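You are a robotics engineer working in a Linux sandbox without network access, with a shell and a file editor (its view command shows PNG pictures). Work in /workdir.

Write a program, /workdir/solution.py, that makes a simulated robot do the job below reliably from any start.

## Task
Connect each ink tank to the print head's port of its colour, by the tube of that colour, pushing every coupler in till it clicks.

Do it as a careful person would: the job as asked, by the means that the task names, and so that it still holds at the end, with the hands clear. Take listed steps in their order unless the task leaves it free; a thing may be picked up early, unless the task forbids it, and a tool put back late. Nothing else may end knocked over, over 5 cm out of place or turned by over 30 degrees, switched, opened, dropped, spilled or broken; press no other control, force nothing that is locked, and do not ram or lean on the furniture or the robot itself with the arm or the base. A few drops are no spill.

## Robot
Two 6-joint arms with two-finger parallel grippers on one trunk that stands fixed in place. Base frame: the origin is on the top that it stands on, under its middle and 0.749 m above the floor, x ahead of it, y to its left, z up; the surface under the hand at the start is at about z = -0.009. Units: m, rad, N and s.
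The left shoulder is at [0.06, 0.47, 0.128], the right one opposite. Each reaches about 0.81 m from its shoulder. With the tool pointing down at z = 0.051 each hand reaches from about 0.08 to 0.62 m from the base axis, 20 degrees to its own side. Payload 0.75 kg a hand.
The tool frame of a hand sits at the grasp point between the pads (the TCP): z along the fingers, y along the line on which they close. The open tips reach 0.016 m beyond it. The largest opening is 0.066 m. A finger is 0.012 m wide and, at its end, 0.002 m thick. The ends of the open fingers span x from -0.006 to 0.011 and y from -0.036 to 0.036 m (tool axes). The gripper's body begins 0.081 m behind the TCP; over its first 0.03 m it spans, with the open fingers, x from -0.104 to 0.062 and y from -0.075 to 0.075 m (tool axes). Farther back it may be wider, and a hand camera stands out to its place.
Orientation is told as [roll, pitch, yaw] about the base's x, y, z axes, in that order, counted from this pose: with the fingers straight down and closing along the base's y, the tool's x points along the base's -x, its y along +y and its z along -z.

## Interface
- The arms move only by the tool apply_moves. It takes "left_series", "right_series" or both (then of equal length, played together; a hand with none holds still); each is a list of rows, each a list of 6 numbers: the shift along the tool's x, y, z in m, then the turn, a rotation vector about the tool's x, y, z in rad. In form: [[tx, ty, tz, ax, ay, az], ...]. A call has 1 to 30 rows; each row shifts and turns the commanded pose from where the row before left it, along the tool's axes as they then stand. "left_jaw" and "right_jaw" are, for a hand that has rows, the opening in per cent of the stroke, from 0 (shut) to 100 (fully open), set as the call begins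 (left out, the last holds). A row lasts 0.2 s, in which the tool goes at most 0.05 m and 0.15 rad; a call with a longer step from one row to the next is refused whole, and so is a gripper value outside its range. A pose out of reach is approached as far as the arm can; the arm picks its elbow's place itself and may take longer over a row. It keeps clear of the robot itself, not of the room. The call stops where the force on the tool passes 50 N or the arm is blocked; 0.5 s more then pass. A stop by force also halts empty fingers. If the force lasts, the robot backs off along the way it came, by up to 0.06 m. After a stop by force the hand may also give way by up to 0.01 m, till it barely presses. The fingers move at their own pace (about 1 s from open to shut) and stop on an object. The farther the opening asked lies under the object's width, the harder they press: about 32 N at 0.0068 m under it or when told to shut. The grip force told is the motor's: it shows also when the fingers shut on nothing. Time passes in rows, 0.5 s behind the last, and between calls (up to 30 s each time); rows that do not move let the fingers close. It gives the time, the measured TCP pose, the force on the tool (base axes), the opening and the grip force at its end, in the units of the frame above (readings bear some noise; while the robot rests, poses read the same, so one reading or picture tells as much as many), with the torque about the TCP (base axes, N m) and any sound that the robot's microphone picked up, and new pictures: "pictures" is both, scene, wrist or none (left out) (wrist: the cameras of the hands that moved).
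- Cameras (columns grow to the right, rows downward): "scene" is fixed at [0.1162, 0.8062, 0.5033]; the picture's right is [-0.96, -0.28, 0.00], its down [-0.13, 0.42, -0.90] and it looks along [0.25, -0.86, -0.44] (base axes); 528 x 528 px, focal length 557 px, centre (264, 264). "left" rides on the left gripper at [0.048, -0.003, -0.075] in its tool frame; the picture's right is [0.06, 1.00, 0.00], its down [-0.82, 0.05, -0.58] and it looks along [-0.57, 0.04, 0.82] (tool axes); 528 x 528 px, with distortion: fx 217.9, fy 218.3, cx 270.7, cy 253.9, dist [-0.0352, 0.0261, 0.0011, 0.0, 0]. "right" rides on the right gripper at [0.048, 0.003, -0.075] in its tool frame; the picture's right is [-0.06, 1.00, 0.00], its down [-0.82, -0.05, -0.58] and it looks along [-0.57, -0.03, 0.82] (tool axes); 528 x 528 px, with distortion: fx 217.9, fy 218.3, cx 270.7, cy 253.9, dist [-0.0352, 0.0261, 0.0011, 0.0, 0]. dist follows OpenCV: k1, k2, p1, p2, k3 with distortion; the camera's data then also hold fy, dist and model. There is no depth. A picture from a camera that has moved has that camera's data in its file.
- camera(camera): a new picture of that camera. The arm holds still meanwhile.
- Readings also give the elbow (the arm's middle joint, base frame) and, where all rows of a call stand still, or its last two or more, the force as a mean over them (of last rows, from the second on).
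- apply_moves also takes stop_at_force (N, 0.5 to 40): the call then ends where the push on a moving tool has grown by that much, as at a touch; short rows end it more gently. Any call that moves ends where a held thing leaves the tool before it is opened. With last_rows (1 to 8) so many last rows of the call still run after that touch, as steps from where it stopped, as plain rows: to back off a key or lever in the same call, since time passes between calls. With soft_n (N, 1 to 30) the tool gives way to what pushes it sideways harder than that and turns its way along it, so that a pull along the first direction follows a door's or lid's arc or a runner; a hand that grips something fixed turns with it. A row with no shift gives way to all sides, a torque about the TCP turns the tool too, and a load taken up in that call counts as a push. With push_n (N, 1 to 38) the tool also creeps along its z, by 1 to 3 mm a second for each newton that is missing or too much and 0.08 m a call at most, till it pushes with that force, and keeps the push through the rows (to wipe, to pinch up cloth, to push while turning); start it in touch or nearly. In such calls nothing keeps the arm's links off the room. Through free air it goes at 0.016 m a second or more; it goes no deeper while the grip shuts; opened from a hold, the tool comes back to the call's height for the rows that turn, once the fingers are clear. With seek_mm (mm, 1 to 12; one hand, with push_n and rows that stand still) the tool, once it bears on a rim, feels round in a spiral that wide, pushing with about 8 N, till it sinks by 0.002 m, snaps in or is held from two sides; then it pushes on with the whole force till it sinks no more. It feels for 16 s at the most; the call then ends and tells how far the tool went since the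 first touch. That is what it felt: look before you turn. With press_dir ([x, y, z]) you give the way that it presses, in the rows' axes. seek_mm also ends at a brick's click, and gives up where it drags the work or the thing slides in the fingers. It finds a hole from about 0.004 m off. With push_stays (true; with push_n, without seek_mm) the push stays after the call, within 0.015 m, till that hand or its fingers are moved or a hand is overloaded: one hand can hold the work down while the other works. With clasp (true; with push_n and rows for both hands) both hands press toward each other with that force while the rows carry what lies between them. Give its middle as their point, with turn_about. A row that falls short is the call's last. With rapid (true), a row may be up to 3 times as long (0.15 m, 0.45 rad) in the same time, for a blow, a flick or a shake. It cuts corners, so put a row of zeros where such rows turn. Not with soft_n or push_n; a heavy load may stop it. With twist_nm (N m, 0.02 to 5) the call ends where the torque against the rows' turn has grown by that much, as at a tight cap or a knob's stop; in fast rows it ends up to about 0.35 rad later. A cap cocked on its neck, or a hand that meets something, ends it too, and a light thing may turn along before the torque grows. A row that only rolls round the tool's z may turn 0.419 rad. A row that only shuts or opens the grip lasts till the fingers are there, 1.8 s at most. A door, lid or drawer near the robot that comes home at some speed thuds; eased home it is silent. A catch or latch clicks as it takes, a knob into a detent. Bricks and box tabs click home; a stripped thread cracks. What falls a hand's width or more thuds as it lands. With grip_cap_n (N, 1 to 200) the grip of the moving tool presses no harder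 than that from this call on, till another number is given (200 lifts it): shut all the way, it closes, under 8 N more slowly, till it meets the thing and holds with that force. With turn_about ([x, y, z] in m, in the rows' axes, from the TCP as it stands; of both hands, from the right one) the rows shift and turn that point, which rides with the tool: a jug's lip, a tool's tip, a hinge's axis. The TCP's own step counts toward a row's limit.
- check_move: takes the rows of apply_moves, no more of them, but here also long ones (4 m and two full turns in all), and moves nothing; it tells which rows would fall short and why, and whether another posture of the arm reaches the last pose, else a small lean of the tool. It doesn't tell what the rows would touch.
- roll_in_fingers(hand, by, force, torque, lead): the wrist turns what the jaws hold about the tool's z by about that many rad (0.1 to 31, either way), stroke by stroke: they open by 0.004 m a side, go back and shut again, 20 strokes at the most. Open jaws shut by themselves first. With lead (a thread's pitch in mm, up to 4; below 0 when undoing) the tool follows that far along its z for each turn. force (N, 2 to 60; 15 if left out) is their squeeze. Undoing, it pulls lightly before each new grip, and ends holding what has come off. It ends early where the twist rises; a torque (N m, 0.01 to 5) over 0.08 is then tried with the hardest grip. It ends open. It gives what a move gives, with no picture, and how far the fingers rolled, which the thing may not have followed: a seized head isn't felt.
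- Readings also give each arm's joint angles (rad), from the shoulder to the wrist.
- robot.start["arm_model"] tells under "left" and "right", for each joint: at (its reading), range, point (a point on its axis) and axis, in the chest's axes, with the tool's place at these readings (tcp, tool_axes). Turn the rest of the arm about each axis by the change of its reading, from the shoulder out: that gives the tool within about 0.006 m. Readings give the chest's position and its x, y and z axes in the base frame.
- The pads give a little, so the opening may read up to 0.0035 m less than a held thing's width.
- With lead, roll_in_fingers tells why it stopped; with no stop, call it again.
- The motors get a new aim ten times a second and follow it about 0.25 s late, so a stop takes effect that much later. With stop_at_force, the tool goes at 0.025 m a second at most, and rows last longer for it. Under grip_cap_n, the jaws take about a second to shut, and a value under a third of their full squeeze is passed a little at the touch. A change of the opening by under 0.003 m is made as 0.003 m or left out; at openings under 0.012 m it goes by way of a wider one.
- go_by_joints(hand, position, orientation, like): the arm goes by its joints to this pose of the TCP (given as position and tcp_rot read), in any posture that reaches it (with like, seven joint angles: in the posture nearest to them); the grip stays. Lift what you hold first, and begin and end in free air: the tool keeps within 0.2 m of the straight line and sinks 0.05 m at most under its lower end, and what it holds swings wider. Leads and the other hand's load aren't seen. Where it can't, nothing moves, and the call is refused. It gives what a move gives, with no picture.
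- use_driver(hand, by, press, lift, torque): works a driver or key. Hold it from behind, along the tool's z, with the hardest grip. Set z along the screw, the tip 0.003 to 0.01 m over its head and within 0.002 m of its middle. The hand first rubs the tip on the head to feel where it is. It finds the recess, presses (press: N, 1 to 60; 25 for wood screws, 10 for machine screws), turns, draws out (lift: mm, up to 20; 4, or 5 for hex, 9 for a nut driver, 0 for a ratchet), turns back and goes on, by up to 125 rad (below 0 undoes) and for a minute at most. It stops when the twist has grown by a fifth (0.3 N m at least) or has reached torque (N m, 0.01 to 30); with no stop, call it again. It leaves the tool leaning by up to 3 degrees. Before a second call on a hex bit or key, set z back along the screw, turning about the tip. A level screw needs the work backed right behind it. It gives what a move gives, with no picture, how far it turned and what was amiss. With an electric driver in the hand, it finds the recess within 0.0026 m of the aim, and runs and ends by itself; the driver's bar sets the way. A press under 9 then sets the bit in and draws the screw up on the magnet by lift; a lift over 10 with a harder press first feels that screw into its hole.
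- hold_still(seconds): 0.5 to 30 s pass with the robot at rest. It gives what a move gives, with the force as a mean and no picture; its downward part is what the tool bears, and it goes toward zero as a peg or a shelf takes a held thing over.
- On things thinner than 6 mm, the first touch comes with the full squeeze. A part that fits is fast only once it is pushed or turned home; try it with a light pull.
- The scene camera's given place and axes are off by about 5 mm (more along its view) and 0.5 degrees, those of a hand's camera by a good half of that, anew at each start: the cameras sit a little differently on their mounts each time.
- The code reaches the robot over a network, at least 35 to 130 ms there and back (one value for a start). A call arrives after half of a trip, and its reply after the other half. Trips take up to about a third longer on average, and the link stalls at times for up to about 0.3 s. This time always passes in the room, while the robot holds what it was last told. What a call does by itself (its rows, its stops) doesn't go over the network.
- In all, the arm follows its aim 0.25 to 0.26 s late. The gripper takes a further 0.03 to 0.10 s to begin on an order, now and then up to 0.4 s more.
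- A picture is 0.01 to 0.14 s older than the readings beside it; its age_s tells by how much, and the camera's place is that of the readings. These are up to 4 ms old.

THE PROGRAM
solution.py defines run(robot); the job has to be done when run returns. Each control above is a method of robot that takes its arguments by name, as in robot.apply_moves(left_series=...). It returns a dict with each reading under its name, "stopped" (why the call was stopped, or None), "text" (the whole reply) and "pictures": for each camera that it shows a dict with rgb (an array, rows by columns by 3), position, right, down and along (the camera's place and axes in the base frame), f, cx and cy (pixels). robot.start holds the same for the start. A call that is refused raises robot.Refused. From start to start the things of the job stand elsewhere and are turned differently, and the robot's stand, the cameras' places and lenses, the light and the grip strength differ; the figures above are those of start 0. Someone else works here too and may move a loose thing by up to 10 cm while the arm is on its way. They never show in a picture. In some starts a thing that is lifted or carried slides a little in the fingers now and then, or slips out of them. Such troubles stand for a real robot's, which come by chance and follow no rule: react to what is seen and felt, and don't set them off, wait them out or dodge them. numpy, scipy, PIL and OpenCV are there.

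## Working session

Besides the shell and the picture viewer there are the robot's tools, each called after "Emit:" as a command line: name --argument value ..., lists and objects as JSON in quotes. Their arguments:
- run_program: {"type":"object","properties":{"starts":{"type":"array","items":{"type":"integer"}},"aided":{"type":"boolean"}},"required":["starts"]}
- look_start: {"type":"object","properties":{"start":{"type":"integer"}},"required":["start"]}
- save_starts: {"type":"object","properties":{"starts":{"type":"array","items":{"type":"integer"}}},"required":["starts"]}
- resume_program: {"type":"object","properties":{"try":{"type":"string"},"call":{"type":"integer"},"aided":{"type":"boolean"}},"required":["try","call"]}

Start 0 reads:
t: 0.0
left_position: [0.2826, 0.2149, 0.3109]
left_tcp_rot: [0.009, 0.007, -0.002]
left_wrist_force: [-0.2, 0.1, 0.4]
left_moment: [0.04, -0.04, -0.05]
left_finger_gap: 0.0659
left_gripper_force: 0.1
left_joint angles: [0.853, -0.024, 0.0, 1.323, 0.0, 1.857, 0.852]
left_elbow: [0.0938, 0.4309, 0.429]
right_position: [0.2877, -0.0391, 0.2679]
right_tcp_rot: [-0.014, 0.009, 0.0]
right_wrist_force: [0.1, 0.7, 0.8]
right_moment: [0.0, 0.02, 0.0]
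right_finger_gap: 0.0659
right_gripper_force: 0.2
right_joint angles: [1.084, 0.595, 0.0, 0.546, 0.002, 2.016, 1.084]
right_elbow: [0.162, -0.2781, 0.3431]
chest position: [0.0, 0.0, 0.128]
chest axes: [[1.0, -0.0004, 0.0], [0.0004, 1.0, 0.0], [0.0, 0.0, 1.0]]
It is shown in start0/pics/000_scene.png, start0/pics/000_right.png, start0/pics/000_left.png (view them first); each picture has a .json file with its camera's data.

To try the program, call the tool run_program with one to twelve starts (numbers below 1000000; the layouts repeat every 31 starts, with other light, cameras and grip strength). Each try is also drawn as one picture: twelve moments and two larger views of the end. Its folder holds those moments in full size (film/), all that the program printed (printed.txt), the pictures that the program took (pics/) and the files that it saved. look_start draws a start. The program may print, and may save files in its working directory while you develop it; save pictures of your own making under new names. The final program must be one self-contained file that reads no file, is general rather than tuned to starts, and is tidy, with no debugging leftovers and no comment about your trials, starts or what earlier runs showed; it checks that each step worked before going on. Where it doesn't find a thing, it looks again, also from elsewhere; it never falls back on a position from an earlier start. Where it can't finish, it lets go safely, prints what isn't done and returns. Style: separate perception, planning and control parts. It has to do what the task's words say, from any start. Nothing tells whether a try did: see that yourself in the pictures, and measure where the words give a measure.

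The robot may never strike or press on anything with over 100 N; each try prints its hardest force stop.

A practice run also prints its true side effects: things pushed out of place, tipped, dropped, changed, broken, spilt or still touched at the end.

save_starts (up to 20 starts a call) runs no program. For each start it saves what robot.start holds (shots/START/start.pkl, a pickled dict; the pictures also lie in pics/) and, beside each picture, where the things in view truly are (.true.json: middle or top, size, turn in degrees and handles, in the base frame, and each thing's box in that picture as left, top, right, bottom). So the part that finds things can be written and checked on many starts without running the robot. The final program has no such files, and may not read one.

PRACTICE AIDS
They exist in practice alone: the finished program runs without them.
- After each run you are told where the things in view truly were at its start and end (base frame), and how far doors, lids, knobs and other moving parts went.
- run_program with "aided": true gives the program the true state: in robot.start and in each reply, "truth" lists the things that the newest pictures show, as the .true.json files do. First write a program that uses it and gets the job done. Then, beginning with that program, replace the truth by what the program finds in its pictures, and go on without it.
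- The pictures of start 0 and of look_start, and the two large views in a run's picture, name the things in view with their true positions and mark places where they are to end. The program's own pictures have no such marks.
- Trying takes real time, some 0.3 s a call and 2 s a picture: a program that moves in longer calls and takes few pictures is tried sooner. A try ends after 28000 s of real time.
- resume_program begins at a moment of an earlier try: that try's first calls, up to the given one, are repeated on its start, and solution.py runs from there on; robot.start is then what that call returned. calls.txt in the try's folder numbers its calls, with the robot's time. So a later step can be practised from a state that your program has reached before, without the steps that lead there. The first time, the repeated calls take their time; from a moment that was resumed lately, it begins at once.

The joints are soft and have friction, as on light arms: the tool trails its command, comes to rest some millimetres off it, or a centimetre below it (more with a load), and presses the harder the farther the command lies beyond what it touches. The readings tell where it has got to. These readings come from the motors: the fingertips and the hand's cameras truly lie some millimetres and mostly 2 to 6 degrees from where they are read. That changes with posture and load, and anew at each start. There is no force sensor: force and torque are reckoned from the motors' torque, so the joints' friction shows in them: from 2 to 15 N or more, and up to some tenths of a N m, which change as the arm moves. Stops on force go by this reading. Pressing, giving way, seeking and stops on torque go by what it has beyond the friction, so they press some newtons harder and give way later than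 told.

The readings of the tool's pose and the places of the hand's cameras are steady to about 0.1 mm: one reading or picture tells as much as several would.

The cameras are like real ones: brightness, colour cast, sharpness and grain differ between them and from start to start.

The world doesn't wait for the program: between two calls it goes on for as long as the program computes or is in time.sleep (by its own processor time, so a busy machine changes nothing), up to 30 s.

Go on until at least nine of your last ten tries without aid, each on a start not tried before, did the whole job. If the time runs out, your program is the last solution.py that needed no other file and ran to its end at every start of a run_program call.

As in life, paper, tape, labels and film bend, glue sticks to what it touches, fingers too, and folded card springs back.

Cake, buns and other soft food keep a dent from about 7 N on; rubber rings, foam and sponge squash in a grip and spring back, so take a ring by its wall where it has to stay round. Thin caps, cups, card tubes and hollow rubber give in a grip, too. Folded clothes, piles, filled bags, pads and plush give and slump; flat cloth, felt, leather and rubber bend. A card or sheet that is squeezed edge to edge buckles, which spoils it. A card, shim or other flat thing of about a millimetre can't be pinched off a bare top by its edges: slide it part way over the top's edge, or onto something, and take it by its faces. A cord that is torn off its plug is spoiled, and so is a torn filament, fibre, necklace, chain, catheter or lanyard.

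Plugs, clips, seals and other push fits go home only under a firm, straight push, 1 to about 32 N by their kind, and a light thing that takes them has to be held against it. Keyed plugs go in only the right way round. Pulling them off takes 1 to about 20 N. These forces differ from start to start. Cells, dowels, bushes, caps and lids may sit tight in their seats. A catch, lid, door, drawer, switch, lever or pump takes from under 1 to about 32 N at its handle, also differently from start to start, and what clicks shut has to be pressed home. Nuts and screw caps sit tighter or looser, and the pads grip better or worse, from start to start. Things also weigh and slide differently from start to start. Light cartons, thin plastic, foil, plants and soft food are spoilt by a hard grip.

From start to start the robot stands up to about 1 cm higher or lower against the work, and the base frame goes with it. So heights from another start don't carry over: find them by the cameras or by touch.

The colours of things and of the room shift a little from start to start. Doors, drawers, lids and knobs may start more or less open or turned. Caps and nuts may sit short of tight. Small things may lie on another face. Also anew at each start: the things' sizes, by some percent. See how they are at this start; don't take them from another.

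```bash
cd /workdir; ls -laR . | head -50; cat start0/pics/*.json; nproc; python -V
```

```text
.:
total 16
drwxr-xr-x  4 agent agent 4096 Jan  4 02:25 .
drwxr-xr-x 22 root  root  4096 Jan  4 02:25 ..
drwxr-xr-x  2 agent agent 4096 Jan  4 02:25 pics
drwxr-xr-x  3 agent agent 4096 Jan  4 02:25 start0

./pics:
total 8
drwxr-xr-x 2 agent agent 4096 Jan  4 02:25 .
drwxr-xr-x 4 agent agent 4096 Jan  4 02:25 ..

./start0:
total 12
drwxr-xr-x 3 agent agent 4096 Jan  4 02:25 .
drwxr-xr-x 4 agent agent 4096 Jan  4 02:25 ..
drwxr-xr-x 2 agent agent 4096 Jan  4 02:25 pics

./start0/pics:
total 1328
drwxr-xr-x 2 agent agent   4096 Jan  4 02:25 .
drwxr-xr-x 3 agent agent   4096 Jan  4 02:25 ..
-rw-r--r-- 1 agent agent    270 Jan  1  1970 000_left.json
-rw-r--r-- 1 agent agent 437403 Jan  1  1970 000_left.png
-rw-r--r-- 1 agent agent    276 Jan  1  1970 000_right.json
-rw-r--r-- 1 agent agent 413036 Jan  1  1970 000_right.png
-rw-r--r-- 1 agent agent    199 Jan  1  1970 000_scene.json
-rw-r--r-- 1 agent agent 487390 Jan  1  1970 000_scene.png
{"position": [0.2357, 0.2113, 0.387], "right": [-0.0589, 0.9982, 0.0099], "down": [0.8205, 0.0427, 0.57], "along": [0.5686, 0.0417, -0.8216], "f": 217.9, "cx": 270.7, "cy": 253.9, "fy": 218.3, "dist": [-0.0352, 0.0261, 0.0011, 0.0, 0], "model": "radial", "age_s": 0.103}{"position": [0.2414, -0.0346, 0.3426], "right": [0.0592, 0.9981, -0.0142], "down": [0.8212, -0.0406, 0.5691], "along": [0.5676, -0.0454, -0.8221], "f": 217.9, "cx": 270.7, "cy": 253.9, "fy": 218.3, "dist": [-0.0352, 0.0261, 0.0011, 0.0, 0], "model": "radial", "age_s": 0.103}{"position": [0.1162, 0.8062, 0.5033], "right": [-0.9589, -0.2839, 0.0], "down": [-0.1256, 0.4244, -0.8967], "along": [0.2545, -0.8598, -0.4426], "f": 557.0, "cx": 264.0, "cy": 264.0, "age_s": 0.092}2
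Python 3.13.15
```

View /workdir/start0/pics/000_scene.png

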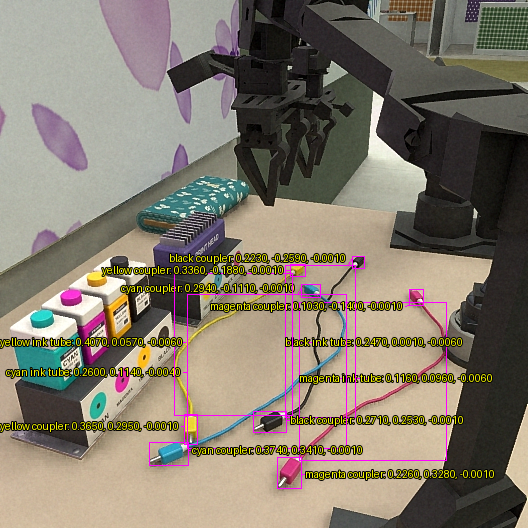

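View /workdir/start0/pics/000_right.png

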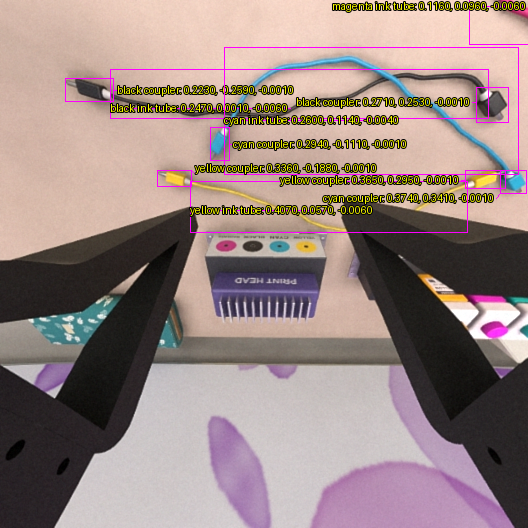

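View /workdir/start0/pics/000_left.png

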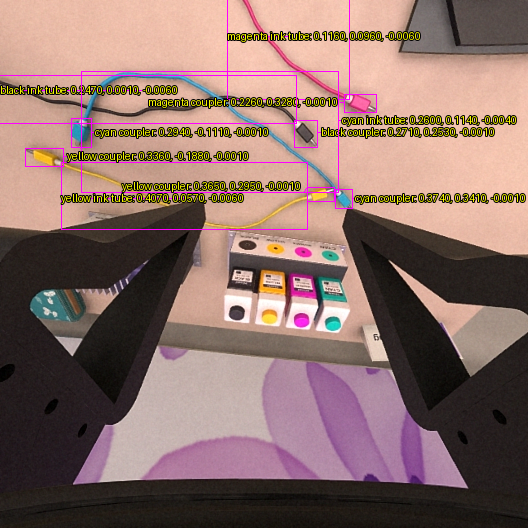

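Emit:
save_starts --starts '[0,1,2,3,4,5,6,7,8,9,10,11,12,13,14,15]'

```text
shots/0: start.pkl, pics/000_scene.true.json, pics/000_right.true.json, pics/000_left.true.json
shots/1: start.pkl, pics/000_scene.true.json, pics/000_right.true.json, pics/000_left.true.json
shots/2: start.pkl, pics/000_scene.true.json, pics/000_right.true.json, pics/000_left.true.json
shots/3: start.pkl, pics/000_scene.true.json, pics/000_right.true.json, pics/000_left.true.json
shots/4: start.pkl, pics/000_scene.true.json, pics/000_right.true.json, pics/000_left.true.json
shots/5: start.pkl, pics/000_scene.true.json, pics/000_right.true.json, pics/000_left.true.json
shots/6: start.pkl, pics/000_scene.true.json, pics/000_right.true.json, pics/000_left.true.json
shots/7: start.pkl, pics/000_scene.true.json, pics/000_right.true.json, pics/000_left.true.json
shots/8: start.pkl, pics/000_scene.true.json, pics/000_right.true.json, pics/000_left.true.json
shots/9: start.pkl, pics/000_scene.true.json, pics/000_right.true.json, pics/000_left.true.json
shots/10: start.pkl, pics/000_scene.true.json, pics/000_right.true.json, pics/000_left.true.json
shots/11: start.pkl, pics/000_scene.true.json, pics/000_right.true.json, pics/000_left.true.json
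shots/12: start.pkl, pics/000_scene.true.json, pics/000_right.true.json, pics/000_left.true.json
shots/13: start.pkl, pics/000_scene.true.json, pics/000_right.true.json, pics/000_left.true.json
shots/14: start.pkl, pics/000_scene.true.json, pics/000_right.true.json, pics/000_left.true.json
shots/15: start.pkl, pics/000_scene.true.json, pics/000_right.true.json, pics/000_left.true.json
```

```bash
cd /workdir; ls shots/0 shots/0/pics; cat shots/0/pics/000_scene.true.json; echo; python -c "
import pickle
s=pickle.load(open('shots/0/start.pkl','rb'))
for k,v in s.items():
    if k=='pictures':
        for c,p in v.items(): print(c,{a:(b if a!='rgb' else b.shape) for a,b in p.items()})
    else: print(k,repr(v))
"; pip list 2>/dev/null; free -g
```

```text
shots/0:
pics
start.pkl

shots/0/pics:
000_left.json
000_left.png
000_left.true.json
000_right.json
000_right.png
000_right.true.json
000_scene.json
000_scene.png
000_scene.true.json
{"time_s": 0.0, "things": [{"name": "magenta ink tube", "centre": [0.116, 0.096, -0.006], "corners": [[0.092, -0.12, -0.001], [0.092, -0.12, -0.001], [0.22, 0.306, -0.001], [0.22, 0.306, -0.001]], "top_z": -0.001, "box": [299, 302, 446, 460]}, {"name": "magenta coupler", "centre": [0.226, 0.328, -0.001], "size": [0.016, 0.016, 0.049], "yaw": -125.0, "tilt": 90, "foot_top_z": [-0.009, 0.007], "box": [277, 457, 301, 488]}, {"name": "magenta coupler", "centre": [0.103, -0.14, -0.001], "size": [0.016, 0.016, 0.049], "yaw": 148.0, "tilt": 90, "foot_top_z": [-0.009, 0.007], "box": [409, 289, 423, 305]}, {"name": "black ink tube", "centre": [0.247, 0.001, -0.006], "corners": [[0.256, 0.236, -0.001], [0.229, -0.237, -0.001], [0.229, -0.237, -0.001], [0.256, 0.236, -0.001]], "top_z": -0.001, "box": [285, 265, 355, 417]}, {"name": "black coupler", "centre":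 [0.271, 0.253, -0.001], "size": [0.016, 0.016, 0.049], "yaw": -66.0, "tilt": 90, "foot_top_z": [-0.009, 0.007], "box": [253, 411, 286, 432]}, {"name": "black coupler", "centre": [0.223, -0.259, -0.001], "size": [0.016, 0.016, 0.049], "yaw": 65.0, "tilt": 90, "foot_top_z": [-0.009, 0.007], "box": [352, 256, 364, 268]}, {"name": "cyan ink tube", "centre": [0.26, 0.114, -0.004], "corners": [[0.23, -0.054, -0.005], [0.276, -0.097, -0.001], [0.359, 0.324, -0.001], [0.359, 0.324, -0.001]], "top_z": -0.001, "box": [187, 294, 346, 448]}, {"name": "cyan coupler", "centre": [0.374, 0.341, -0.001], "size": [0.016, 0.016, 0.049], "yaw": 8.0, "tilt": 90, "foot_top_z": [-0.009, 0.007], "box": [149, 442, 188, 465]}, {"name": "cyan coupler", "centre": [0.294, -0.111, -0.001], "size": [0.016, 0.016, 0.049], "yaw": -38.0, "tilt": 89, "foot_top_z": [-0.009, 0.008], "box": [301, 284, 320, 297]}, {"name": "yellow ink tube", "centre": [0.407, 0.057, -0.006], "corners": [[0.374, 0.274, -0.001], [0.344, -0.167, -0.001], [0.344, -0.167, -0.001], [0.374, 0.274, -0.001]], "top_z": -0.001, "box": [174, 273, 292, 415]}, {"name": "yellow coupler", "centre": [0.365, 0.295, -0.001], "size": [0.016, 0.016, 0.049], "yaw": 36.0, "tilt": 90, "foot_top_z": [-0.009, 0.007], "box": [184, 414, 197, 444]}, {"name": "yellow coupler", "centre": [0.336, -0.188, -0.001], "size": [0.016, 0.016, 0.049], "yaw": 81.0, "tilt": 90, "foot_top_z": [-0.009, 0.007], "box": [290, 264, 305, 276]}]}
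stopped None
text 't: 0.0\nleft_position: [0.2826, 0.2149, 0.3109]\nleft_tcp_rot: [0.009, 0.007, -0.002]\nleft_wrist_force: [-0.2, 0.1, 0.4]\nleft_moment: [0.04, -0.04, -0.05]\nleft_finger_gap: 0.0659\nleft_gripper_force: 0.1\nleft_joint angles: [0.853, -0.024, 0.0, 1.323, 0.0, 1.857, 0.852]\nleft_elbow: [0.0938, 0.4309, 0.429]\nright_position: [0.2877, -0.0391, 0.2679]\nright_tcp_rot: [-0.014, 0.009, 0.0]\nright_wrist_force: [0.1, 0.7, 0.8]\nright_moment: [0.0, 0.02, 0.0]\nright_finger_gap: 0.0659\nright_gripper_force: 0.2\nright_joint angles: [1.084, 0.595, 0.0, 0.546, 0.002, 2.016, 1.084]\nright_elbow: [0.162, -0.2781, 0.3431]\nchest position: [0.0, 0.0, 0.128]\nchest axes: [[1.0, -0.0004, 0.0], [0.0004, 1.0, 0.0], [0.0, 0.0, 1.0]]'
t 0.0
left_position [0.2826, 0.2149, 0.3109]
left_tcp_rot [0.009, 0.007, -0.002]
left_wrist_force [-0.2, 0.1, 0.4]
left_moment [0.04, -0.04, -0.05]
left_finger_gap 0.0659
left_gripper_force 0.1
left_joint angles [0.853, -0.024, 0.0, 1.323, 0.0, 1.857, 0.852]
left_elbow [0.0938, 0.4309, 0.429]
right_position [0.2877, -0.0391, 0.2679]
right_tcp_rot [-0.014, 0.009, 0.0]
right_wrist_force [0.1, 0.7, 0.8]
right_moment [0.0, 0.02, 0.0]
right_finger_gap 0.0659
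right_gripper_force 0.2
right_joint angles [1.084, 0.595, 0.0, 0.546, 0.002, 2.016, 1.084]
right_elbow [0.162, -0.2781, 0.3431]
chest position [0.0, 0.0, 0.128]
chest axes [[1.0, -0.0004, 0.0], [0.0004, 1.0, 0.0], [0.0, 0.0, 1.0]]
scene {'position': array([0.1162, 0.8062, 0.5033]), 'right': array([-0.9589, -0.2839,  0.    ]), 'down': array([-0.1256,  0.4244, -0.8967]), 'along': array([ 0.2545, -0.8598, -0.4426]), 'f': 557.0, 'cx': 264.0, 'cy': 264.0, 'age_s': 0.092, 'rgb': (528, 528, 3)}
right {'position': array([ 0.2414, -0.0346,  0.3426]), 'right': array([ 0.0592,  0.9981, -0.0142]), 'down': array([ 0.8212, -0.0406,  0.5691]), 'along': array([ 0.5676, -0.0454, -0.8221]), 'f': 217.9, 'cx': 270.7, 'cy': 253.9, 'fy': 218.3, 'dist': array([-0.0352,  0.0261,  0.0011,  0.    ,  0.    ]), 'model': 'radial', 'age_s': 0.103, 'rgb': (528, 528, 3)}
left {'position': array([0.2357, 0.2113, 0.387 ]), 'right': array([-0.0589,  0.9982,  0.0099]), 'down': array([0.8205, 0.0427, 0.57  ]), 'along': array([ 0.5686,  0.0417, -0.8216]), 'f': 217.9, 'cx': 270.7, 'cy': 253.9, 'fy': 218.3, 'dist': array([-0.0352,  0.0261,  0.0011,  0.    ,  0.    ]), 'model': 'radial', 'age_s': 0.103, 'rgb': (528, 528, 3)}
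arm_model {'left': {'at': [0.85382, -0.02531, 0.0, 1.32244, -0.00052, 1.85686, 0.8519], 'range': [[-3.05433, 3.05433], [-1.81514, 1.22173], [0.0, 0.0], [0.03491, 3.10669], [-3.05433, 3.05433], [-1.8326, 2.19911], [-3.05433, 3.05433]], 'point': [[0.06, 0.47, -0.048], [0.06, 0.47, 0.0], [0.06, 0.47, 0.0], [0.0941, 0.4308, 0.3014], [0.2207, 0.2857, 0.3555], [0.2839, 0.2131, 0.3825], [0.2831, 0.2141, 0.2778]], 'axis': [[0.0, 0.0, -1.0], [0.7538, 0.6572, 0.0], [0.0, 0.0, 0.0], [0.7538, 0.6572, 0.0], [-0.6327, 0.7257, -0.2703], [0.7537, 0.6573, 0.0005], [0.0077, -0.0096, 0.9999]], 'slides': [False, False, False, False, False, False, False], 'tcp': [0.2825, 0.2151, 0.1828], 'tool_axes': [[-1.0, 0.0009, 0.0069], [0.001, 1.0, 0.0095], [-0.0069, 0.0096, -0.9999]]}, 'right': {'at': [1.08402, 0.59586, 0.0, 0.54664, 0.0014, 2.01551, 1.08333], 'range': [[-3.05433, 3.05433], [-1.81514, 1.22173], [0.0, 0.0], [0.03491, 3.10669], [-3.05433, 3.05433], [-1.8326, 2.19911], [-3.05433, 3.05433]], 'point': [[0.06, -0.47, -0.048], [0.06, -0.47, 0.0], [0.06, -0.47, 0.0], [0.1618, -0.2776, 0.2149], [0.2469, -0.1168, 0.298], [0.2895, -0.0364, 0.3395], [0.2886, -0.0379, 0.2348]], 'axis': [[0.0, 0.0, 1.0], [-0.8838, 0.4678, 0.0], [0.0, 0.0, 0.0], [-0.8838, 0.4678, 0.0], [0.4255, 0.804, 0.4153], [-0.8841, 0.4673, 0.0013], [-0.0088, -0.0138, -0.9999]], 'slides': [False, False, False, False, False, False, False], 'tcp': [0.2878, -0.0392, 0.1398], 'tool_axes': [[-1.0, -0.0004, 0.008], [-0.0005, 0.9999, -0.0138], [-0.008, -0.0138, -0.9999]]}}
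               total        used        free      shared  buff/cache   available
Mem:               3           0           3           0           0           3
Swap:              0           0           0
```

Emit:
save_starts --starts '[16,17,18,19,20,21,22,23,24,25,26,27,28,29,30]'

```text
shots/16: start.pkl, pics/000_scene.true.json, pics/000_right.true.json, pics/000_left.true.json
shots/17: start.pkl, pics/000_scene.true.json, pics/000_right.true.json, pics/000_left.true.json
shots/18: start.pkl, pics/000_scene.true.json, pics/000_right.true.json, pics/000_left.true.json
shots/19: start.pkl, pics/000_scene.true.json, pics/000_right.true.json, pics/000_left.true.json
shots/20: start.pkl, pics/000_scene.true.json, pics/000_right.true.json, pics/000_left.true.json
shots/21: start.pkl, pics/000_scene.true.json, pics/000_right.true.json, pics/000_left.true.json
shots/22: start.pkl, pics/000_scene.true.json, pics/000_right.true.json, pics/000_left.true.json
shots/23: start.pkl, pics/000_scene.true.json, pics/000_right.true.json, pics/000_left.true.json
shots/24: start.pkl, pics/000_scene.true.json, pics/000_right.true.json, pics/000_left.true.json
shots/25: start.pkl, pics/000_scene.true.json, pics/000_right.true.json, pics/000_left.true.json
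shots/26: start.pkl, pics/000_scene.true.json, pics/000_right.true.json, pics/000_left.true.json
shots/27: start.pkl, pics/000_scene.true.json, pics/000_right.true.json, pics/000_left.true.json
shots/28: start.pkl, pics/000_scene.true.json, pics/000_right.true.json, pics/000_left.true.json
shots/29: start.pkl, pics/000_scene.true.json, pics/000_right.true.json, pics/000_left.true.json
shots/30: start.pkl, pics/000_scene.true.json, pics/000_right.true.json, pics/000_left.true.json
```

```bash
cd /workdir; mkdir -p dev view; cat > dev/mont.py <<'E'
import pickle,sys,numpy as np,cv2
from PIL import Image
def mont(ims,nc):
    h,w=ims[0].shape[:2]
    nr=(len(ims)+nc-1)//nc
    o=np.zeros((nr*h,nc*w,3),np.uint8)
    for i,m in enumerate(ims): o[i//nc*h:i//nc*h+m.shape[0],i%nc*w:i%nc*w+m.shape[1]]=m
    return o
if __name__=='__main__':
  for g in range(4):
    ims=[]
    for s in range(g*8,min(31,g*8+8)):
        d=pickle.load(open(f'shots/{s}/start.pkl','rb'))
        im=d['pictures']['scene']['rgb'].copy()
        cv2.putText(im,str(s),(5,25),0,1,(255,0,0),2)
        ims.append(im)
    Image.fromarray(mont(ims,4)).save(f'view/scenes{g}.png')
E
python dev/mont.py; python -c "import cv2,scipy,numpy;print(cv2.__version__,scipy.__version__,numpy.__version__)"; python -c "import matplotlib"; python -c "import torch"; python -c "import sklearn"; which gcc cc g++
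```

```text
4.12.0 1.16.1 2.3.5Traceback (most recent call last):
  File "<string>", line 1, in <module>
    import matplotlib
ModuleNotFoundError: No module named 'matplotlib'
Traceback (most recent call last):
  File "<string>", line 1, in <module>
    import torch
ModuleNotFoundError: No module named 'torch'
Traceback (most recent call last):
  File "<string>", line 1, in <module>
    import sklearn
ModuleNotFoundError: No module named 'sklearn'
which: no gcc in (/usr/local/sbin:/usr/local/bin:/usr/sbin:/usr/bin:/sbin:/bin)
which: no cc in (/usr/local/sbin:/usr/local/bin:/usr/sbin:/usr/bin:/sbin:/bin)
which: no g++ in (/usr/local/sbin:/usr/local/bin:/usr/sbin:/usr/bin:/sbin:/bin)
```

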